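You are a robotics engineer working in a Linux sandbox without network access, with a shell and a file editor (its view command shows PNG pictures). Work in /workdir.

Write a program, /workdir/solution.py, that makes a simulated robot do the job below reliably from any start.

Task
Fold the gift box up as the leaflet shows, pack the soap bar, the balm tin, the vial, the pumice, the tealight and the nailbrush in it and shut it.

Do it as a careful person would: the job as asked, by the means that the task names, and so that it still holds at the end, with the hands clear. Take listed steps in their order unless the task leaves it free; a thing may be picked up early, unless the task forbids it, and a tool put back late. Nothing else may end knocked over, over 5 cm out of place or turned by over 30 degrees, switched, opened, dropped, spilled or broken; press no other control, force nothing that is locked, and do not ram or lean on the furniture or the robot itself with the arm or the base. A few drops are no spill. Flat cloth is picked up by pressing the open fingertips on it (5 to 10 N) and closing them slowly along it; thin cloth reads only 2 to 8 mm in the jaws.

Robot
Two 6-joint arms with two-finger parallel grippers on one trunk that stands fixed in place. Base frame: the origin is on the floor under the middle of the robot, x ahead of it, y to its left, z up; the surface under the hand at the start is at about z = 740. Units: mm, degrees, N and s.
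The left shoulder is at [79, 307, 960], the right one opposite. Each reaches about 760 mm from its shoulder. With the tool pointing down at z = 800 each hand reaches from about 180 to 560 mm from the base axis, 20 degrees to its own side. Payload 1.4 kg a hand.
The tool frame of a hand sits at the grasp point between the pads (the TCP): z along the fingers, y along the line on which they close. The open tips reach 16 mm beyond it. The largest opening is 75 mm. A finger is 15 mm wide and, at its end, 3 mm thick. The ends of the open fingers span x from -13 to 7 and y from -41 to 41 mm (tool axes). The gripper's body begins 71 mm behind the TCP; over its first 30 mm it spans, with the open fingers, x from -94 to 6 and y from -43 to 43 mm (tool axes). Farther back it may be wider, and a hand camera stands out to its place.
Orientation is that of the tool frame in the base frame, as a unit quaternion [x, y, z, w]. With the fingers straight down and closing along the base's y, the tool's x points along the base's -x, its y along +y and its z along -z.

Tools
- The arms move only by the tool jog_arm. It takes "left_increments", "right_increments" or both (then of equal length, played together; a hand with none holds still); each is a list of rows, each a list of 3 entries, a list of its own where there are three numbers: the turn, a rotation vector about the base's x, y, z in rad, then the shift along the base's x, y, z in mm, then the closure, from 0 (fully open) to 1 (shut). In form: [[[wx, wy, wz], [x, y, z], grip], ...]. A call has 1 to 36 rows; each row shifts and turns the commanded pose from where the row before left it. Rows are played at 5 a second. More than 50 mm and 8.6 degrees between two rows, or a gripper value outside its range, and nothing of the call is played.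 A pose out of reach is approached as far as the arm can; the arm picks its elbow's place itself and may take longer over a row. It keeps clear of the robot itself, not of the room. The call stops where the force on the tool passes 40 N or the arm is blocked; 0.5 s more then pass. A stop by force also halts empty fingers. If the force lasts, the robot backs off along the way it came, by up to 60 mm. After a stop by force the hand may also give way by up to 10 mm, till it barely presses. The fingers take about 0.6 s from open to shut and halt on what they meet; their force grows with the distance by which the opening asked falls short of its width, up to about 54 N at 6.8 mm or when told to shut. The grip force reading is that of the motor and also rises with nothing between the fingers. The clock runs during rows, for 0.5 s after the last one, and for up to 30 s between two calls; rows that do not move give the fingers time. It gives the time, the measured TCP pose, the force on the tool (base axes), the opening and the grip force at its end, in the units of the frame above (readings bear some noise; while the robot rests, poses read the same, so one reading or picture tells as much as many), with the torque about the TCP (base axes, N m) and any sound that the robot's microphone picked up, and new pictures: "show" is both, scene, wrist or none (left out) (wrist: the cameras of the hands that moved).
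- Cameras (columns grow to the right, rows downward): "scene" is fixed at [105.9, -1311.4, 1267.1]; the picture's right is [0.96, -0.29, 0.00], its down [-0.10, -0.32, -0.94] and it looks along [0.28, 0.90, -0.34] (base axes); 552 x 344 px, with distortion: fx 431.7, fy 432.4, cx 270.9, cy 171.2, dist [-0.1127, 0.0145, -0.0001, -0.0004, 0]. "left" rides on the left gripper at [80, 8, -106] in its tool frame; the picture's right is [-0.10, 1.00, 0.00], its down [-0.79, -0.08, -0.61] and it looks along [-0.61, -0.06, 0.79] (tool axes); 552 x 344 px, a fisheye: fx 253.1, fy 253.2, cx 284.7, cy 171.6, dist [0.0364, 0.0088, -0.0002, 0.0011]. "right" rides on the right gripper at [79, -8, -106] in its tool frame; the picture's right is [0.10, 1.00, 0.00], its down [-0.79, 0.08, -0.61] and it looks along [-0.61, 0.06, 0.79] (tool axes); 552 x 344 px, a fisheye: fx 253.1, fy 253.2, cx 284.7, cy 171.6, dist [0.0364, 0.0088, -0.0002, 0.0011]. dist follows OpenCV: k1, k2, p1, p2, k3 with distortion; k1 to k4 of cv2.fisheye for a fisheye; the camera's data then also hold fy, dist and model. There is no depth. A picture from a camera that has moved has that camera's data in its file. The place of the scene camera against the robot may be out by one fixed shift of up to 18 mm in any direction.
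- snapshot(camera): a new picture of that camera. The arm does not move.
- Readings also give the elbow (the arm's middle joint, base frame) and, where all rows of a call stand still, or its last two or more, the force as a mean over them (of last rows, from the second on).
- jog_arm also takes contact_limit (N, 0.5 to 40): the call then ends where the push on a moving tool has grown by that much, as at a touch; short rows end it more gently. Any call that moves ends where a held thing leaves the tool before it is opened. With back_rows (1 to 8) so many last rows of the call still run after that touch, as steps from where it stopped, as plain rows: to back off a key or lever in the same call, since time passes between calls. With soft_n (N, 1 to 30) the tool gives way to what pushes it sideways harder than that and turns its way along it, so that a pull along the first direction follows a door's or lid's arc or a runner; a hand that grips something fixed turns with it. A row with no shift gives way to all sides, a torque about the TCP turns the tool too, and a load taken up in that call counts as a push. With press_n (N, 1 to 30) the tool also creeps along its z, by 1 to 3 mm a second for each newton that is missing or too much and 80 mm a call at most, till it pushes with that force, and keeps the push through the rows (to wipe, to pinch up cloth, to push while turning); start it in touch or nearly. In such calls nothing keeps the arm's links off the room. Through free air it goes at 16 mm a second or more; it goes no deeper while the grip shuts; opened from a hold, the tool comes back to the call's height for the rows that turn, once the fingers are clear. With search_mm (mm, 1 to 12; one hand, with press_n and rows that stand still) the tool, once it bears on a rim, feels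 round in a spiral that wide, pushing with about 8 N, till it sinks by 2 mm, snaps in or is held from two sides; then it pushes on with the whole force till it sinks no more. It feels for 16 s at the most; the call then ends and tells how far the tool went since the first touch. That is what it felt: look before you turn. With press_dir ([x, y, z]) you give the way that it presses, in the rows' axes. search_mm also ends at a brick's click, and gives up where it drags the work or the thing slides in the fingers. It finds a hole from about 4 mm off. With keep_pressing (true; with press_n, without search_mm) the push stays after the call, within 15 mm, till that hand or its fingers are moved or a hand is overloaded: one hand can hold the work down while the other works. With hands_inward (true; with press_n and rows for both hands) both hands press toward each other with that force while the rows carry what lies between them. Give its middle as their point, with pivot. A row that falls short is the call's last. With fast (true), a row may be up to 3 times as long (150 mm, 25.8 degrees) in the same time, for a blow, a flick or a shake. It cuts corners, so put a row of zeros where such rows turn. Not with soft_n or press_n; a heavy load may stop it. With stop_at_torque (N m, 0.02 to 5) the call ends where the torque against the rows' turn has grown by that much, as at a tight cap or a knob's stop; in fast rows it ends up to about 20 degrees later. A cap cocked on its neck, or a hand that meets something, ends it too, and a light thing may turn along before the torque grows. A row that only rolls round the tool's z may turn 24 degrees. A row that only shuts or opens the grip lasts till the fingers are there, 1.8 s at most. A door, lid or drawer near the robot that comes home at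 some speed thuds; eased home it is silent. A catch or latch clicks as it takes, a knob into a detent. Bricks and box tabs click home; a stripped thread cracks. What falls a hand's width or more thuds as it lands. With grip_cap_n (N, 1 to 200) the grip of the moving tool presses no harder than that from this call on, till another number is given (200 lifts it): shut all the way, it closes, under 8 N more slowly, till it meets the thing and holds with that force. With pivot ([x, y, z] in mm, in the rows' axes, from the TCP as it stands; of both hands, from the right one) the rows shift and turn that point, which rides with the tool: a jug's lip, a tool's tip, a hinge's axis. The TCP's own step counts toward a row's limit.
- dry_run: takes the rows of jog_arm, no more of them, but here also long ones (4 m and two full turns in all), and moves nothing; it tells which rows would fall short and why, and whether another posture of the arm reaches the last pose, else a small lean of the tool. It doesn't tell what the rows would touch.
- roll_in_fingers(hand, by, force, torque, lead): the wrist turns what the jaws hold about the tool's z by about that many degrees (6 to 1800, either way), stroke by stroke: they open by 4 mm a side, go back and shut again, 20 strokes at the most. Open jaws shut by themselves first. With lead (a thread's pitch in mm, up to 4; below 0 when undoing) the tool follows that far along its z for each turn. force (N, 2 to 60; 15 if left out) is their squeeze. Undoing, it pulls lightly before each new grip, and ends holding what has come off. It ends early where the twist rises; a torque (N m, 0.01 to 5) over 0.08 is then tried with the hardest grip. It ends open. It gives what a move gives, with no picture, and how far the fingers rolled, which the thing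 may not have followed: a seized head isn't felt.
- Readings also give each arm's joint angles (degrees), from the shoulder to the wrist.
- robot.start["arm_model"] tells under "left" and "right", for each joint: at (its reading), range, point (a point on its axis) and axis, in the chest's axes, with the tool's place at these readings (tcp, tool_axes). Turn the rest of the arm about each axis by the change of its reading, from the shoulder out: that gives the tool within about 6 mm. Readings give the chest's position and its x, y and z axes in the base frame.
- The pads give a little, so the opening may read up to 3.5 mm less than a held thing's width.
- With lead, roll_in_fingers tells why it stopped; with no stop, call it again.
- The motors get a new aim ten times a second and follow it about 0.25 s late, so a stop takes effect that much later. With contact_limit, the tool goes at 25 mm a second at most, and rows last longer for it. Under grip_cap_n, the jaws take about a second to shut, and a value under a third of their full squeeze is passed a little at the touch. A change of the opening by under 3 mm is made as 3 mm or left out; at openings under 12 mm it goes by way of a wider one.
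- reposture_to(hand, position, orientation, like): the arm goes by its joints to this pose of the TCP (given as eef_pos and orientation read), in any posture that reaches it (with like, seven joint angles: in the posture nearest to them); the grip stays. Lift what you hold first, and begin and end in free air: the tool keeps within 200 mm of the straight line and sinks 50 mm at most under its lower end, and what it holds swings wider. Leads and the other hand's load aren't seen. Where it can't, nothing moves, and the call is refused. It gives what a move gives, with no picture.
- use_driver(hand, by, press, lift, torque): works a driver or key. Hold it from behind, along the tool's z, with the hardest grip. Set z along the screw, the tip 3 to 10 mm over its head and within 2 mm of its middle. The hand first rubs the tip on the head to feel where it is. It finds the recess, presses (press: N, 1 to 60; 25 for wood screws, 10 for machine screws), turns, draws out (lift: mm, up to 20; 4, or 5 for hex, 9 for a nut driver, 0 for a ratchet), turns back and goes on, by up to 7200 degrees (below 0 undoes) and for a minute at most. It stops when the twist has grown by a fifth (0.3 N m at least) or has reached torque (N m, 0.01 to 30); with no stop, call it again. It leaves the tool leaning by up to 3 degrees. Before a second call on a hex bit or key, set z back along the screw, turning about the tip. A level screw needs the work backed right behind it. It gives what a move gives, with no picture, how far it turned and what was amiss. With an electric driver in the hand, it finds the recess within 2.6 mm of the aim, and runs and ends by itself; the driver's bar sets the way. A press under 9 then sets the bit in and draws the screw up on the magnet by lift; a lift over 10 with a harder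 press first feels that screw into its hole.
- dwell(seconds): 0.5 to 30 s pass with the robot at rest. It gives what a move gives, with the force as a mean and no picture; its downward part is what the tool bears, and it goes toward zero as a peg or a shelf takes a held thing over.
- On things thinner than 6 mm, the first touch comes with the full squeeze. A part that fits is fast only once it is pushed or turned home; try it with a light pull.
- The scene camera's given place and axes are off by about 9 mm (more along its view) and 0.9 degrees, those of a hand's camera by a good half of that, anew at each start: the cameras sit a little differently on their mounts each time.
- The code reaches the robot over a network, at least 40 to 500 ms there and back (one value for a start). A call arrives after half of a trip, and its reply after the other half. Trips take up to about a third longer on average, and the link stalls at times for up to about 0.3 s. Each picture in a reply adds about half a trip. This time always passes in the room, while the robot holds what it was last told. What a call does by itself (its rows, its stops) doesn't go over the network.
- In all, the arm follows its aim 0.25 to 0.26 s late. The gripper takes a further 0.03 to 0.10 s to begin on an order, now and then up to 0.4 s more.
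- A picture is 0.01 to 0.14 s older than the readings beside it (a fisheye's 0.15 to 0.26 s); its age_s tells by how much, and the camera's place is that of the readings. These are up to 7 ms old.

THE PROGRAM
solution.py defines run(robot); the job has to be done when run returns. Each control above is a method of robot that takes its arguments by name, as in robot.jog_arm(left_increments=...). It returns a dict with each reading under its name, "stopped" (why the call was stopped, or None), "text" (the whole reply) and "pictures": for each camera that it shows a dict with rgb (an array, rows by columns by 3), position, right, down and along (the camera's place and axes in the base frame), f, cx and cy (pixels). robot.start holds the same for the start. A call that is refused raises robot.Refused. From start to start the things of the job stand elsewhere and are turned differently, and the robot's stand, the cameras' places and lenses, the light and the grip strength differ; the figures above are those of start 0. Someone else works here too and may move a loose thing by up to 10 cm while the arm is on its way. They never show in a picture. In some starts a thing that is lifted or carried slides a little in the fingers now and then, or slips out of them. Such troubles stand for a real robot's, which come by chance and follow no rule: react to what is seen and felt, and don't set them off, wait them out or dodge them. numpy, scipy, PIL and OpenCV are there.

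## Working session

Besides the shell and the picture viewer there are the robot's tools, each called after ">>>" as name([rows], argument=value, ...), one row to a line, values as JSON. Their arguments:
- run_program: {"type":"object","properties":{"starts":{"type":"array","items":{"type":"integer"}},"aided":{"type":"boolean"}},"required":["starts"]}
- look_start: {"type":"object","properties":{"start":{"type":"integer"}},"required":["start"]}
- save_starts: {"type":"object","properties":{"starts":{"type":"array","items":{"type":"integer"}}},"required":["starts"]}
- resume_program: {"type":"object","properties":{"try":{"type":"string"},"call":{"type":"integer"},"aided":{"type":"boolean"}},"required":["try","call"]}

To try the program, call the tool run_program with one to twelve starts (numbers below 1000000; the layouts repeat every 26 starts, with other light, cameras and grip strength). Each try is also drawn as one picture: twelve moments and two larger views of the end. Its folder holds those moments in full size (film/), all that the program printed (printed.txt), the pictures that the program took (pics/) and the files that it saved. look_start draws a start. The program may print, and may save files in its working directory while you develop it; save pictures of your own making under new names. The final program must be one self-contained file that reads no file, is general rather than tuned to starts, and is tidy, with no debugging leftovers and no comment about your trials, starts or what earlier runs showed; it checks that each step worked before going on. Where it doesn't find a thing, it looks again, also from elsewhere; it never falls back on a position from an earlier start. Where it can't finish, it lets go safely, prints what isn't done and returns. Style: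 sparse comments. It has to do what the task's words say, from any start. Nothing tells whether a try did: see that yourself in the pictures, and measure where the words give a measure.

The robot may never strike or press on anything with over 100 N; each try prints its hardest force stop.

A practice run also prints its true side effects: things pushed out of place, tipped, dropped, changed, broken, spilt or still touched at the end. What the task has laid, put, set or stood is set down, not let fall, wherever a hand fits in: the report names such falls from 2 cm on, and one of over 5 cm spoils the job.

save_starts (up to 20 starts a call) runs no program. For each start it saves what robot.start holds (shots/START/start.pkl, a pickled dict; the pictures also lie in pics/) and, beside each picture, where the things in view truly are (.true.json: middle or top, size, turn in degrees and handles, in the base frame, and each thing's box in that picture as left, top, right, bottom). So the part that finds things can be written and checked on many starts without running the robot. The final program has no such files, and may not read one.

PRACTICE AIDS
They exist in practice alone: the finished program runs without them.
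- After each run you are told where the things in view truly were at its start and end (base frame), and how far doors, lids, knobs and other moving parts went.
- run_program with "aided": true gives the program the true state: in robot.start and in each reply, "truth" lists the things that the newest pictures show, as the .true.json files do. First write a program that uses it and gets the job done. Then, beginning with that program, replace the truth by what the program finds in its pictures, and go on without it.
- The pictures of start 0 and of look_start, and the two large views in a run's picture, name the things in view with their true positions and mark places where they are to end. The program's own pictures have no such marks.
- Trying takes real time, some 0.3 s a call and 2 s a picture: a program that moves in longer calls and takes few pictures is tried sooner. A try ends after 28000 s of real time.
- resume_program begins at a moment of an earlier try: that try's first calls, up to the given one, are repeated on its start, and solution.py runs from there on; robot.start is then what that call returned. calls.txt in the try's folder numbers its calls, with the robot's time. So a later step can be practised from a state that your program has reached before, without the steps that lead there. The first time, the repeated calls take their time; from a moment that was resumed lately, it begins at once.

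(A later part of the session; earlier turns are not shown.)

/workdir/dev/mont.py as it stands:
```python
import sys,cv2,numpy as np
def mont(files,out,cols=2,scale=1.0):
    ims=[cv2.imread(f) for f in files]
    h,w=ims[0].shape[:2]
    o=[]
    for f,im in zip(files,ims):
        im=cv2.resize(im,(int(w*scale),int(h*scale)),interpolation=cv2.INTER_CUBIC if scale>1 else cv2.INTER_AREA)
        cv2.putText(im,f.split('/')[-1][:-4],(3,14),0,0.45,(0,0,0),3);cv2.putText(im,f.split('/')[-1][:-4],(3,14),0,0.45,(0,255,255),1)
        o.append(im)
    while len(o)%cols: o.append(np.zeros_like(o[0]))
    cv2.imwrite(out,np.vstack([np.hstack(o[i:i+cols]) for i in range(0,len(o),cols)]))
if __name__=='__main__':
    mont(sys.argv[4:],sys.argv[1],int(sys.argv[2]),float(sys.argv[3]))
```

>>> resume_program(try="071_start104", call=307, aided=true)

```text
start 104: the program ran to its end; ended at 764 s after 38 calls; force stops 0; side effects: none; picture: runs/076_start104/film.png
truly, at the start (base frame, mm): gift box middle [391.0, -101.0, 741.0], turned -90.0 degrees; soap bar middle [638.0, 149.0, 757.0], turned 87.0 degrees; gift box inside top [393.0, -101.0, 743.0], turned -90.0 degrees; balm tin middle [553.0, 159.0, 757.0], turned 73.0 degrees; vial middle [469.0, 170.0, 757.0], turned 80.0 degrees; pumice middle [527.0, -402.0, 757.0], turned -39.0 degrees; tealight middle [483.0, -475.0, 756.0], turned -31.0 degrees; nailbrush middle [439.0, -548.0, 757.0], turned -25.0 degrees; yellow t-shirt middle [542.0, 431.0, 773.0], its own corners (two of the hem, then the upper outer ends) [[557.0, 475.0, 741.0], [561.0, 420.0, 741.0], [561.0, 332.0, 741.0], [491.0, 476.0, 741.0]], the middle of its top edge [540.0, 401.0, 797.0], 19% lying open; brush board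 middle [483.0, -475.0, 744.0], turned -31.0 degrees; gift box right front ear middle [288.0, -231.0, 741.0], turned to -0.0 degrees (shut 90.0, open 0.0); soap board middle [553.0, 159.0, 744.0], turned 83.0 degrees; gift box left front ear middle [290.0, 31.0, 741.0], turned to -0.0 degrees (shut 90.0, open 0.0); gift box right side middle [390.0, -232.0, 741.0], turned to 0.0 degrees (shut 90.0, open 0.0); gift box left side middle [392.0, 31.0, 741.0], turned to 0.0 degrees (shut 90.0, open 0.0)
truly, at the end (base frame, mm): gift box middle [287.0, 51.0, 741.0], turned -123.0 degrees; soap bar middle [638.0, 150.0, 757.0], turned 86.0 degrees; gift box inside top [289.0, 51.0, 743.0], turned -123.0 degrees; balm tin middle [554.0, 162.0, 757.0], turned 72.0 degrees; vial middle [470.0, 173.0, 757.0], turned 79.0 degrees; pumice middle [527.0, -402.0, 757.0], turned -39.0 degrees; tealight middle [483.0, -475.0, 756.0], turned -31.0 degrees; nailbrush middle [439.0, -548.0, 757.0], turned -25.0 degrees; gift box right lid wing middle [347.0, -130.0, 840.0], turned to 1.0 degrees (shut 90.0, open 0.0); yellow t-shirt middle [542.0, 431.0, 773.0], its own corners (two of the hem, then the upper outer ends) [[557.0, 475.0, 741.0], [561.0, 420.0, 741.0], [561.0, 332.0, 741.0], [491.0, 476.0, 741.0]], the middle of its top edge [540.0, 401.0, 797.0], 19% lying open; gift box left side middle [345.0, 141.0, 766.0], turned to 89.3 degrees (shut 90.0, open 0.0); brush board middle [483.0, -475.0, 744.0], turned -31.0 degrees; gift box lid flap middle [448.0, -52.0, 918.0], turned to 1.2 degrees (shut 90.0, open 0.0); gift box left lid wing middle [478.0, 73.0, 840.0], turned to 0.3 degrees (shut 90.0, open 0.0); gift box wall top middle [225.0, 91.0, 791.0], turned to 90.0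 degrees (shut 90.0, open 0.0); gift box left back ear middle [392.0, 79.0, 766.0], turned to 88.7 degrees (shut 90.0, open 0.0)
truly, parts that move: gift box right front ear turns from 90 (shut) to 0 (open) degrees: -0 at the start, -59.5 to 148.1 on the way, 89.6 at the end; gift box left front ear turns from 90 (shut) to 0 (open) degrees: -0 at the start, -28.7 to 147.4 on the way, 89.6 at the end; gift box right side turns from 90 (shut) to 0 (open) degrees: 0 at the start, 0 to 155.3 on the way, 89.4 at the end; gift box left side turns from 90 (shut) to 0 (open) degrees: 0 at the start, 0 to 147.1 on the way, 89.3 at the end; gift box wall top turns from 90 (shut) to 0 (open) degrees: -0 at the start, -0 to 98.3 on the way, 90 at the end; gift box front wall turns from 90 (shut) to 0 (open) degrees: -0 at the start, -0 to 90.6 on the way, 89.4 at the end; gift box inner wall turns from 90 (shut) to 0 (open) degrees: -0 at the start, -0 to 108.7 on the way, 89.2 at the end; gift box left back ear turns from 90 (shut) to 0 (open) degrees: 0 at the start, -28.7 to 152.2 on the way, 88.7 at the end
  c318 TROUBLE the left hand does not feel the card between its fingers
  c344 TROUBLE the right hand has no room for its next move
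FAILED at 7 Trouble('the right hand has no room for its next move')
```

```bash
cd /workdir; for d in runs/07[456]_*; do echo "### $d"; cut -c1-150 $d/log.txt | grep -v CHECKP | grep -v '^cpu'; done
```

```text
### runs/074_start120
FROM /workdir/runs/071_start120/06.state 0.40099999999995617
===== 7 fold the wings
 plan left [0, -10] None 12
hold sideL t718 c326 l tip[-0,106,16] lag[-0,-1,-2] P[-0.3,0.3,1.6] w2.2 box[344.0,0.0,0.0] bearL=88
hold sideR t718 c326 r tip[0,-107,16] lag[0,-0,-2] P[-0.2,-0.4,1.0] w2.2 
 saw 333 right 341,-1,-5 d-5.4,-1.4,-0.3 n220 0.84 back=45±0.8(44) lid=18±1.1(19)
 plan right [40, 10] None 7
 plan left [0, -30, 55] None 11
hold front t743 c337 l tip[-72,30,22] lag[2,-0,1] P[-0.0,-0.3,-0.3] w8.8 box[348.0,0.0,-5.0] z743.0 tilt1 
behind t746 c339 r tip[181,-132,132] lag[1,-2,1] P[-0.0,-0.2,0.1] w56.1 box[348.0,0.0,-5.0] z743.0 tilt1 lid=18
drawn t750 c340 r tip[89,-131,158] lag[3,-1,-0] P[-0.5,-0.1,0.2] w24.2 box[348.0,0.0,-5.0] z743.0 tilt1 
caught t752 c341 r tip[91,-130,159] lag[6,0,1] P[-0.8,0.2,0.1] w2.2 box[348.0,0.0,-5.0] z744.0 tilt2 
held t764 c343 r tip[72,-81,159] lag[3,-2,0] P[-0.6,0.1,-1.2] w2.2 box[346.0,-1.0,-6.0] z744.0 tilt2 wingR=145 flap=-8 lid=20
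off t773 c347 box[346.0,-1.0,-6.0] z744.0 tilt2 wingR=84 flap=-1
 saw 350 right 340,-4,-6 d-6.4,-2.7,0.2 n227 0.81 back=47±1.0 lid=17±1.3 wingR=86±4.0(84)
 plan left [0, -10] None 12
hold sideL t795 c356 l tip[1,106,18] lag[1,-1,-0] P[0.0,0.1,-0.4] w2.2 box[345.0,-4.0,-6.0] 
hold sideR t795 c356 r tip[-1,-107,16] lag[-1,-0,-2] P[-0.1,-0.4,1.6] w2.2 
 saw 366 right 341,-1,0 d-5.2,-2.5,0.2 n231 0.87 back=44±0.9(42) lid=17±1.3(18)
 plan left [40, 20] None 7
 plan right [0, -30, 55] None 11
hold front t823 c370 r tip[-71,-29,21] lag[3,1,-1] P[-0.2,-0.2,-0.1] w8.8 box[348.0,1.0,0.0] z743.0 tilt1 inner=93
behind t826 c372 l tip[188,130,127] lag[-1,-0,-1] P[-0.4,0.6,0.7] w55.9 box[348.0,1.0,0.0] z742.0 tilt1 lid=18
drawn t831 c373 l tip[70,131,156] lag[4,1,-0] P[-1.3,0.7,1.6] w23.1 
caught t833 c374 l tip[70,130,157] lag[4,0,0] P[-0.6,0.3,0.1] w2.2 box[348.0,1.0,0.0] z742.0 tilt1 
held t846 c376 l tip[53,81,154] lag[2,3,0] P[-1.0,-0.1,-0.2] w2.2 box[347.0,1.0,0.0] z742.0 tilt1 wingL=145 flap=-10 lid=23
off t855 c380 box[347.0,1.0,0.0] z742.0 tilt1 wingL=85 lid=18
 saw 383 left 341,1,-0 d-5.9,0.3,-0.2 n171 0.83 back=44±1.1 lid=16±1.5 wingL=85±4.0(85)
===== 8 fold the flap
 plan left [135, 35, 15, -1, 115, 38] None 35
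 plan right [0, -15, 55] None 11
hold front t876 c389 r tip[-73,-15,21] lag[1,0,-1] P[-0.0,-0.4,0.4] w8.8 box[347.0,3.0,0.0] flap=-1
behind t879 c391 l tip[229,36,170] lag[1,1,-2] P[-1.0,0.3,0.7] w56.1 box[346.0,3.0,-1.0] 
drawn t886 c392 l tip[18,35,195] lag[3,-0,1] P[-0.8,0.1,0.4] w25.3 flap=0 lid=29
caught t888 c393 l tip[16,34,195] lag[1,-1,1] P[-0.2,-0.1,-0.0] w2.2 
held t903 c396 l tip[217,34,114] lag[-1,-1,-2] P[-0.7,0.5,0.1] w2.2 box[347.0,2.0,-1.0] flap=132 lid=16
off t912 c400 flap=77
 saw 406 left 342,2,-1 d-5.3,-0.9,0.0 n226 0.96 back=32±1.2(30) lid=12±1.8(15) flap=83±1.1(77)
### runs/075_start123
FROM /workdir/runs/071_start123/06.state 0.50100000000005
===== 7 fold the wings
 plan right [40, 20] None 7
 plan left [0, -30, 55] None 9
hold front t763 c325 l tip[-73,29,20] lag[1,-1,-1] P[-0.4,2.7,2.5] w8.8 box[345.0,4.0,1.0] z743.0 tilt1 
behind t766 c327 r tip[193,-130,136] lag[5,0,6] P[-0.5,0.1,-0.5] w55.6 box[344.0,5.0,2.0] z743.0 tilt1 lid=11
drawn t771 c328 r tip[89,-130,175] lag[22,-0,18] P[-1.3,1.3,-3.3] w23.8 box[342.0,5.0,2.0] wingR=2
caught t773 c329 r tip[77,-131,166] lag[11,-1,10] P[-0.6,1.6,-2.1] w0.0 bearL=86
TROUBLE the right hand does not feel the card between its fingers t773 c329 
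 saw 336 right 337,4,1 d-4.6,-0.8,-0.6 n193 0.91 back=44±0.9(41) lid=9±1.3(11) wingR=1±3.7(1)
 plan right [40, 20] None 7
 plan left [0, -30, 55] None 9
hold front t801 c340 l tip[-73,30,21] lag[1,0,-1] P[-0.4,0.6,0.5] w8.8 box[345.0,6.0,2.0] z744.0 tilt2 inner=90
behind t804 c342 r tip[202,-129,119] lag[-1,1,-0] P[-0.1,-0.1,0.0] w56.0 box[344.0,6.0,2.0] z743.0 tilt1 
drawn t810 c343 r tip[71,-131,156] lag[5,-1,-0] P[-1.2,-0.5,0.9] w25.5 box[343.0,6.0,2.0] z743.0 tilt1 
caught t812 c344 r tip[69,-130,156] lag[2,0,-0] P[-0.8,-0.4,1.5] w2.1 box[343.0,6.0,2.0] z743.0 tilt1 lid=20
held t825 c346 r tip[51,-77,153] lag[0,1,-0] P[-0.3,-0.4,-0.2] w2.1 box[343.0,6.0,2.0] z743.0 tilt2 wingR=145 flap=-9
off t834 c350 box[343.0,6.0,2.0] z743.0 tilt1 wingR=85 lid=11
 saw 353 right 337,4,1 d-5.2,-1.6,-0.6 n190 0.86 back=45±1.1 lid=9±1.4 wingR=85±4.0(85)
 plan left [40, 20] None 7
 plan right [0, -30, 55] None 11
hold front t856 c359 r tip[-73,-28,21] lag[1,2,-0] P[-0.2,-2.4,2.4] w8.8 box[344.0,6.0,2.0] z743.0 tilt1 flap=-1
behind t860 c361 l tip[199,129,122] lag[0,-1,0] P[-0.1,-0.0,-0.0] w55.6 box[344.0,6.0,2.0] z743.0 tilt1 
drawn t865 c362 l tip[69,130,157] lag[3,0,0] P[-0.7,0.3,1.0] w23.1 box[343.0,6.0,2.0] z743.0 tilt1 top=91 lid=18
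caught t867 c363 l tip[68,129,157] lag[2,-1,0] P[-0.1,0.2,0.1] w2.1 box[343.0,6.0,2.0] z743.0 tilt1 lid=20
held t880 c365 l tip[51,81,154] lag[-0,3,0] P[0.2,-0.0,-0.8] w2.1 box[343.0,6.0,2.0] z744.0 tilt2 wingL=145 flap=-10
off t889 c369 box[343.0,6.0,2.0] z743.0 tilt2 wingL=85 lid=11
 saw 372 left 336,6,1 d-6.8,0.2,-0.7 n183 0.88 back=45±1.2 lid=8±1.6 wingL=85±4.0(85)
===== 8 fold the flap
 plan left [135, 35, 15, -1, 115, 38] None 39
 plan right [0, -45, 45] None 12
hold front t912 c378 r tip[-73,-45,20] lag[1,-0,-1] P[-0.3,-0.9,1.5] w8.8 box[343.0,7.0,2.0] z744.0 tilt2 flap=-1
behind t915 c380 l tip[247,34,159] lag[1,-1,-2] P[-0.3,0.1,0.0] w55.6 box[343.0,6.0,1.0] z744.0 tilt2 
drawn t923 c381 l tip[17,35,196] lag[3,-0,2] P[-0.4,-0.0,-0.3] w24.8 box[343.0,6.0,1.0] z744.0 tilt2 flap=0 lid=21
caught t925 c382 l tip[17,34,197] lag[3,-1,3] P[-0.2,-0.2,-0.2] w2.1 box[343.0,6.0,1.0] z744.0 tilt2 flap=3
held t941 c385 l tip[218,34,121] lag[-0,-1,5] P[-0.3,0.3,-0.2] w2.1 box[343.0,6.0,1.0] z743.0 tilt1 flap=132 lid=12
off t949 c389 box[342.0,7.0,1.0] z743.0 tilt1 flap=77
 saw 395 left 337,7,1 d-5.7,-0.4,-0.3 n225 0.95 back=37±1.1(34) lid=6±1.7(10) flap=82±1.0(77)
### runs/076_start104
FROM /workdir/runs/071_start104/06.state 0.4010000000000332
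===== 7 fold the wings
 plan right [40, 20] None 7
 plan left [0, -30, 55] None 11
hold front t709 c318 l tip[-78,33,19] lag[-5,3,-3] P[0.0,-1.1,-1.3] w0.0 box[290.0,50.0,-34.0] 
TROUBLE the left hand does not feel the card between its fingers t709 c318 
 saw 325 right 349,12,-1 d62.1,-39.4,31.6 n57 0.15 back=81±1.3(42) lid=39±1.5(19) wingR=0±4.0(1)
 saw 328 right 349,12,-1 d62.1,-39.4,31.6 n15 0.06 back=81±3.3(42) lid=39±3.0(19) wingR=0±2.7(1)
 saw 331 right 349,12,-1 d62.1,-39.4,31.6 n22 0.08 back=81±1.4(42) lid=39±1.9(19) wingR=0±3.0(1)
TROUBLE the right hand has no room for its next move t761 c344 box[287.0,51.0,-33.0] lid=19
Traceback (most recent call last):
  File "solution.py", line 2388, in run
    STEPS[names[k]](c); dump(c, f'{k:02d}')
    ~~~~~~~~~~~~~~~^^^
  File "solution.py", line 2215, in fold_wings
    self.repeat(partial(self.where_room, 340, [partial(Job.fold_wing, s=s)], self.look_at_lid, 5), lambda failed: self.angles[name] > 70,
    ~~~~~~~~~~~^^^^^^^^^^^^^^^^^^^^^^^^^^^^^^^^^^^^^^^^^^^^^^^^^^^^^^^^^^^^^^^^^^^^^^^^^^^^^^^^^^^^^^^^^^^^^^^^^^^^^^^^^^^^^^^^^^^^^^^^^^
  File "solution.py", line 2147, in repeat
    look()
    ~~~~^^
  File "solution.py", line 2166, in look_at_lid
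    self.look(arm or self.arm_at(self.near_first()[0]), vec(70, 0, 50), {"back": 8, "lid": 8, **loose}, 310)
    ~~~~~~~~~^^^^^^^^^^^^^^^^^^^^^^^^^^^^^^^^^^^^^^^^^^^^^^^^^^^^^^^^^^^^^^^^^^^^^^^^^^^^^^^^^^^^^^^^^^^^^^^
  File "solution.py", line 1248, in look
    aim, yaw = self.view(arm, target, far, -35 * arm.side, 0, shun=tried)
               ~~~~~~~~~^^^^^^^^^^^^^^^^^^^^^^^^^^^^^^^^^^^^^^^^^^^^^^^^^
  File "solution.py", line 1203, in view
    view = self.choose(arm, views, aims, enough=20, avoid=self.balls(other) if other.exit else None)
  File "solution.py", line 954, in choose
    self.need(arm, room)
    ~~~~~~~~~^^^^^^^^^^^
  File "solution.py", line 886, in need
    raise Trouble(f"the {arm.name} hand has no room for its next move")
<run_path>.Trouble: the right hand has no room for its next move
```

```bash
cd /workdir && for s in 104 123; do echo "#### $s"; sed -n '/===== 5/,/===== 7/p' runs/071_start$s/log.txt | cut -c1-170 | grep -v CHECKP | grep -v '^cpu' ; done; grep -h "saw.*back=" runs/071_start*/log.txt | awk '{print}' | grep -E "back=[0-9]+±[0-9.]+\(" | wc -l; cat src/d_see.py | sed -n 95,250p
```

```text
#### 104
===== 5 bend the back wall
 plan left [0, -35, 40, 0] None 12
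hold sideL t577 c262 l tip[-2,109,12] lag[-2,2,-6] P[-3.2,-0.5,5.1] w2.2 box[382.0,-44.0,-5.0] 
hold sideR t577 c262 r tip[-0,-106,17] lag[-0,1,-1] P[-0.5,-0.2,0.9] w2.2 
tilted t586 c264 r tip[30,-109,63] lag[2,-2,-0] P[-0.6,0.2,-0.3] w2.2 box[406.0,-50.0,-7.0] z790.0 tilt39 
 saw 271 right 384,-50,-6 d-1.7,0.5,0.1 n222 0.95 back=16±1.1(14) lid=-3±1.3
===== 6 raise the lid
 plan left [0, -10] None 12
hold sideL t620 c278 l tip[-0,108,16] lag[-0,1,-2] P[-0.9,-0.5,4.0] w2.2 box[385.0,-52.0,-6.0] inner=88 top=91
hold sideR t620 c278 r tip[-2,-107,16] lag[-2,-0,-2] P[-0.4,-0.2,2.1] w2.2 
 saw 288 right 341,-2,-5 d-0.2,1.0,0.1 n217 0.93 back=16±1.2(13) lid=-3±1.5
 plan right [0, 0, 45] None 23
 plan left [0, -30, 55] None 9
hold front t652 c295 l tip[-66,25,22] lag[8,-5,1] P[-3.0,4.2,0.7] w8.7 box[352.0,-7.0,-5.0] z746.0 tilt3 inner=90
under t661 c301 r tip[209,-127,4] lag[1,-1,-1] P[-0.3,-0.2,0.6] w0.0 box[351.0,-7.0,-5.0] z746.0 tilt3 lid=-2
lid t680 c303 r tip[33,-127,116] lag[-4,-1,-4] P[-1.8,-1.2,0.2] w0.0 box[350.0,-7.0,-5.0] z746.0 tilt4 wingR=5 bearR=90
off t684 c304 box[350.0,-7.0,-5.0] z746.0 tilt4 wingR=2 bearR=87
 saw 307 right 349,12,-1 d-6.9,8.6,0.6 n245 0.83 back=81±0.7 lid=39±0.7
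===== 7 fold the wings
#### 123
===== 5 bend the back wall
 plan left [0, -35, 40, 0] None 12
hold sideL t646 c282 l tip[1,106,18] lag[1,-1,0] P[-0.3,-0.1,0.5] w2.1 box[384.0,-13.0,1.0] sideL=89 sideR=89
hold sideR t646 c282 r tip[1,-107,19] lag[1,0,1] P[0.0,0.2,-0.2] w2.1 
tilted t655 c284 r tip[31,-107,65] lag[3,-0,1] P[-0.6,0.4,-1.7] w2.1 box[404.0,-13.0,1.0] z790.0 tilt39 
 saw 291 right 379,-15,0 d-5.3,-2.2,-0.6 n227 0.98 back=17±1.1(14) lid=-4±1.3
===== 6 raise the lid
 plan left [0, -10] None 12
hold sideL t683 c295 l tip[-1,108,15] lag[-1,1,-3] P[-0.1,0.5,1.6] w2.1 box[384.0,-13.0,1.0] 
hold sideR t683 c295 r tip[-1,-106,17] lag[-1,1,-1] P[-0.1,-0.5,1.0] w2.1 
 saw 303 right 340,1,0 d-4.7,-1.5,-0.8 n223 0.98 back=16±1.1(14) lid=-4±1.3
 plan left [0, -15, 45] None 22
 plan right [0, -30, 55] None 6
hold front t709 c307 r tip[-73,-29,21] lag[1,1,-1] P[-0.1,-1.0,0.3] w8.8 box[347.0,2.0,1.0] z744.0 tilt2 top=90
under t716 c311 l tip[211,128,4] lag[2,2,-1] P[0.5,-0.8,-0.4] w0.0 box[347.0,2.0,0.0] z743.0 tilt1 
lid t734 c313 l tip[42,130,116] lag[5,4,-4] P[-2.9,-0.5,-0.3] w0.0 box[344.0,3.0,1.0] z745.0 tilt3 wingL=7 front=90 bearL=90
off t739 c314 box[344.0,3.0,1.0] z744.0 tilt2 wingL=2
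 saw 317 left 338,4,1 d-5.8,1.9,-0.2 n134 0.80 back=49±1.0 lid=10±1.3
===== 7 fold the wings
144
    return cv2.resize(is_card(smooth) - is_ground(smooth).astype(np.float32), None, fx=0.25, fy=0.25, interpolation=cv2.INTER_AREA)


def silhouette(pic, eye, axes, angles):
    frames, mask = fold_frames(angles), np.zeros((int(pic.size[1]) // 4, int(pic.size[0]) // 4), np.uint8)
    P = [flat @ frames[name][0].T + frames[name][1] for name, flat in BORDERS.items()]
    uv = np.rint(((pic.pixels((np.concatenate(P) - eye) @ axes) + 0.5) / 4 - 0.5) * 16).astype(np.int32)
    for part in np.split(uv, np.cumsum([len(p) for p in P])[:-1]):
        cv2.fillPoly(mask, [part], 1, shift=4)
    return mask


def climb(score, x, spread, strides=(1, 0.5, 0.25, 0.12)):
    """Pattern search for the best score, in strides that are parts of each value's spread."""
    best = score(x)
    for stride in strides:
        for _ in range(8):
            before = best
            for step in np.diag(spread * stride):
                for y in (x + step, x - step):
                    if (value := score(y)) > best:
                        best, x = value, y
            if best == before:
                break
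    return best, x


def best_step(profile, allowed, s):
    """Where along each profile the allowed fall is steepest, and how steep."""
    fall = profile[:, 4:-8] - profile[:, 8:-4]
    j = np.where(allowed, fall, 0).argmax(1)
    i, k = np.arange(len(j)), np.clip(j, 1, fall.shape[1] - 2)
    a, b, c = fall[i, k - 1], fall[i, k], fall[i, k + 1]
    part = np.clip(0.5 * (a - c) / np.minimum(a - 2 * b + c, -1e-6), -1, 1)
    return s[6:-6][k] + 0.5 * part, np.where(allowed[i, j] & (j == k), b, 0)


def rim_points(frames, chosen, face=0.0):
    R = np.array([frames[n][0] for n in PANELS])[chosen[:, 0].astype(int)]
    t = np.array([frames[n][1] for n in PANELS])[chosen[:, 0].astype(int)]
    flat = np.c_[chosen[:, 1:3], CARD / 2 + face + np.zeros(len(chosen))]
    return np.einsum("nij,nj->ni", R, flat) + t, R


def find_rim(pic, eye, axes, angles, reach):
    """Match the box's outline against the table; eye and axes are the camera's, in the box frame."""
    frames = fold_frames(angles)
    P, R = rim_points(frames, RIM)
    out = np.einsum("nij,nj->ni", R[:, :, :2], RIM[:, 3:5])
    along = np.cross(R[:, :, 2], out)
    away = unit(np.cross(along, P - eye))
    away *= np.sign((away * out).sum(1) + 1e-9)[:, None]
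    face = CARD / 2 * np.sign((away * R[:, :, 2]).sum(1))
    P = P + face[:, None] * R[:, :, 2]
    dist = np.linalg.norm(P - eye, axis=1)
    uv = pic.pixels((P - eye) @ axes)
    clear = np.isinf(hits(frames, eye, unit(P + away * (1 + 0.008 * dist[:, None]) - eye)).min(0))
    keep = clear & pic.holds(uv) & (((P - eye) @ axes)[:, 2] > 10)
    P, uv, along, away = P[keep], uv[keep], along[keep], away[keep]
    t = unit(pic.pixels((P + along - eye) @ axes) - uv)
    n = np.c_[-t[:, 1], t[:, 0]]
    n *= np.sign(((pic.pixels((P + away - eye) @ axes) - uv) * n).sum(1))[:, None]
    s = np.arange(-reach - 3, reach + 3.01, 0.5)
    line = uv[:, None] + s[:, None] * n[:, None]
    rgb = np.stack([sum(sample(pic.rgb[..., c], line + k * t[:, None]) for k in (-1, 1)) / 2 for c in range(3)], -1)
    table, card = is_table(rgb[:, 12:]), is_card(rgb[:, :-12])
    shift, steep = best_step(rgb[..., 0] - 0.7 * rgb[..., 2], card & table, s)
    other = best_step(rgb @ (1, -1.5, 0.5), card & is_ground(rgb[:, 12:]) & ~table, s)
    shift, steep = np.where(steep > 8, shift, other[0]), np.maximum(steep, other[1])
    found = uv + shift[:, None] * n
    good = (steep > 8) & pic.holds(found)
    backed = (is_card(rgb) | is_ground(rgb))[:, [0, -1]].all(1)
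    return RIM[keep][good], face[keep][good], found[good], n[good], RIM[keep][backed, 0]


def fit_box(pic, eye, axes, cover, angles, loose):
    """Fit the camera's pose in the box frame (prior covariance cover) and the loose creases (name: spread)."""
    names = list(loose)
    prior = np.zeros((6 + len(names),) * 2)
    prior[:6, :6] = np.linalg.inv(cover)
    prior[6:, 6:] = np.diag([loose[n] ** -2.0 for n in names])
    x, info = np.zeros(len(prior)), prior

    def state(x):
        return eye + x[3:6], spin(x[:3]) @ axes, {**angles, **{n: angles[n] + d for n, d in zip(names, x[6:])}}

    spread = np.sqrt(np.trace(cover[3:, 3:])) * pic.f[0] / np.linalg.norm(eye) + 5 * np.sqrt(np.trace(cover[:3, :3]))
    reach = float(np.clip(1.5 * spread + max([0, *loose.values()]), 6, 45))
    for reach in [round(reach * 0.6 ** k) for k in range(6) if reach * 0.6 ** k > 3.5] + [3, 3]:
        rim, face, found, n, tried = find_rim(pic, *state(x), reach)
        if len(rim) < 10:
            return None

        def miss(x):
            e, A, a = state(x)
            return ((pic.pixels((rim_points(fold_frames(a), rim, face)[0] - e) @ A) - found) * n).sum(1)

        J = slopes(miss, x)
        for _ in range(3):
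            r = miss(x)
            w = 1 / (1 + (6 * r / reach) ** 2) / (reach / 3) ** 2
            info = J.T @ (w[:, None] * J) + prior
            x = x - np.linalg.solve(info, J.T @ (w * r) + prior @ x)
    close = np.abs(miss(x)) < 1.2
    after = np.linalg.inv(info)
    return dict(x=x[:6], cover=after[:6, :6], angles=state(x)[2], count=close.sum(), share=close.sum() / len(tried),
                spread=dict(zip(names, np.sqrt(np.diag(after)[6:]))), state=state(x), found=found[close],
                seen={name: int((rim[close, 0] == k).sum()) for k, name in enumerate(PANELS)})


def make_finger_rim():
    """Outline of an open finger as its own camera sees it: place, direction, way out in the picture."""
    rim = []
    for s in (1, -1):
        for a, b, count, out in (((7, 40.6, 14), (7, 45.8, -14), 9, (s, 0)), ((7, 50.3, -24), (7, 63.1, -55), 8, (s, 0)),
                                 ((7, 38.4, 14.5), (7, 38.9, 14.5), 2, (0, -1)), ((3, 38.3, 16), (-6, 38.3, 16), 3, (-s, 0)),
                                 ((-11, 38.65, 13), (-40, 40.5, -17), 8, (-s, 0))):
            a, b = vec(*a) * (1, s, 1), vec(*b) * (1, s, 1)
            rim += [np.r_[a + t * (b - a), unit(b - a), out] for t in np.linspace(0, 1, count)]
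    return np.array(rim)


FINGER_RIM = make_finger_rim()


def fit_fingers(pic, arm):
    """How the hand's camera sits, from the open fingers: (values, information) or None."""
    def pixels(x, P):
        p, R = arm.camera_on_tool(x)
        return pic.pixels((P - p) @ R)

    P, bright = FINGER_RIM[:, :3], pic.rgb.max(-1)
    x, prior = np.zeros(6), np.diag(ARM_SPREAD[14:] ** -2.0)
    for reach in (16, 10, 6, 3, 3, 2):
        uv = pixels(x, P)
        t = unit(pixels(x, P + FINGER_RIM[:, 3:6]) - uv)
        n = np.c_[-t[:, 1], t[:, 0]]
        n *= np.sign((n * FINGER_RIM[:, 6:]).sum(1))[:, None]
        s = np.arange(-reach - 3, reach + 3.01, 0.5)
        v = sample(bright, uv[:, None] + s[:, None] * n[:, None])
        shift, steep = best_step(-v, (v[:, :-12] < 125) & (v[:, 12:] > v[:, :-12] + 35), s)
        good = steep > 15
        found = uv + shift[:, None] * n

        def miss(x):
            return ((pixels(x, P) - found) * n).sum(1)[good]

        J = slopes(miss, x)
        for _ in range(4):
            r = miss(x)
            w = 1 / (1 + (4 * r / reach) ** 2) / (reach / 3) ** 2
            info = J.T @ (w[:, None] * J)
            x = x - np.linalg.solve(info + prior, J.T @ (w * r) + prior @ x)
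    return (x, info + prior) if (np.abs(miss(x)) < 1).sum() > 40 else None
```

```bash
cd /workdir && python dev/mont.py tmp/m.png 2 1 runs/071_start104/saw0307.jpg runs/071_start104/saw0351.jpg runs/071_start123/saw0317.jpg runs/071_start120/saw0656.jpg runs/071_start120/saw0659.jpg runs/071_start113/saw0439.jpg; sed -n 1,96p src/d_see.py; ls runs/071_start104/pics | head -5; ls runs/071_start104/*.pkl | wc -l
```

```text
# ---------------------------------------------------------------- seeing the box


def make_rim():
    """Points along the card's cut edges: panel, flat place, outward direction."""
    rim = []
    for name, (_, _, _, outline) in PANELS.items():
        centre = outline.mean(0)
        for a, b in zip(outline, np.roll(outline, -1, 0)):
            length = np.linalg.norm(b - a)
            if length < 8:
                continue
            out = vec(a[1] - b[1], b[0] - a[0]) / length
            out *= np.sign(out @ (a - centre))
            for t in np.linspace(3 / length, 1 - 3 / length, max(2, int(length / 5))):
                p = a + t * (b - a)
                joined = any(outside(n, p + 0.5 * out) < 0 for n in PANELS if n != name)
                rim.append((list(PANELS).index(name), *p, *out, joined))
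    return np.array(rim)


RIM = make_rim()


def hits(frames, eye, rays):
    """Distance along each ray to each panel (inf where it passes)."""
    far = np.full((len(PANELS), len(rays)), np.inf)
    for k, name in enumerate(PANELS):
        R, t = frames[name]
        o, d = (eye - t) @ R, rays @ R
        s = (CARD / 2 - o[2]) / np.where(np.abs(d[:, 2]) < 1e-6, 1e-6, d[:, 2])
        ok = (s > 0) & (outside(name, o[:2] + s[:, None] * d[:, :2]) < 0.5)
        far[k, ok] = s[ok]
    return far


def tints(rgb):
    level = rgb.mean(-1) + 20
    r, g, b = np.moveaxis(rgb, -1, 0)
    return (r - g) / level, (b - g) / level


def is_card(rgb):
    red, blue = tints(rgb)
    lit = rgb.max(-1) > np.where(red > 0.12, 55, 105)
    return (red > 0.012) & (red < 0.5) & (blue > -0.3 * red - 0.035) & (blue < red + 0.03) & lit


def is_table(rgb):
    red, blue = tints(rgb)
    return (blue - red > 0.13) & (red < -0.04) & (rgb.max(-1) > 60)


def is_ground(rgb):
    """Anything that is neither card nor the dark robot."""
    return is_table(rgb) | ((rgb.max(-1) > 150) & ~is_card(rgb))


def white_balance(data):
    """Gains that make the gripper's body, at the foot of a hand picture, grey."""
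    body = np.asarray(data["rgb"])[305:335, 200:370].reshape(-1, 3).mean(0)
    return body.mean() / body


def develop(data, balance):
    """A picture in true hues, with the table at one brightness and clipped colours made good."""
    raw = np.asarray(data["rgb"]).astype(np.float32)
    full_r, full_g, full_b = np.moveaxis(cv2.blur(raw, (3, 3)) > 250, -1, 0)
    r, g, b = np.moveaxis(raw * balance, -1, 0)
    g = np.where(full_g & full_b & ~full_r, np.maximum(g, 1.2 * r), g)
    b = np.where(full_b, np.maximum(b, np.where(full_r, 1.0, 1.1) * g), b)
    table = is_table(np.stack([r, g, b], -1))
    level = np.median(g[table]) if table.sum() > 2000 else 170
    r = np.where(full_r, np.maximum(r, (1.05 if level > 195 else 1.0) * g), r)
    return Picture(data, (np.stack([r, g, b], -1) * 170 / level).astype(np.float32), 255 * balance * 170 / level)


def make_borders():
    borders = {}
    for name, (_, _, _, outline) in PANELS.items():
        legs = zip(outline, np.roll(outline, -1, 0))
        flat = np.concatenate([np.linspace(a, b, 1 + int(np.linalg.norm(b - a) / 35), endpoint=False) for a, b in legs])
        borders[name] = np.c_[flat, np.full(len(flat), CARD / 2)]
    return borders


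BORDERS = make_borders()


def card_votes(pic):
    """A quarter-size picture: 1 on card, -1 where there is none."""
    smooth = cv2.GaussianBlur(pic.rgb, (0, 0), 1.0)
    return cv2.resize(is_card(smooth) - is_ground(smooth).astype(np.float32), None, fx=0.25, fy=0.25, interpolation=cv2.INTER_AREA)

000_left.json
000_left.png
000_right.json
000_right.png
000_scene.json
89
```

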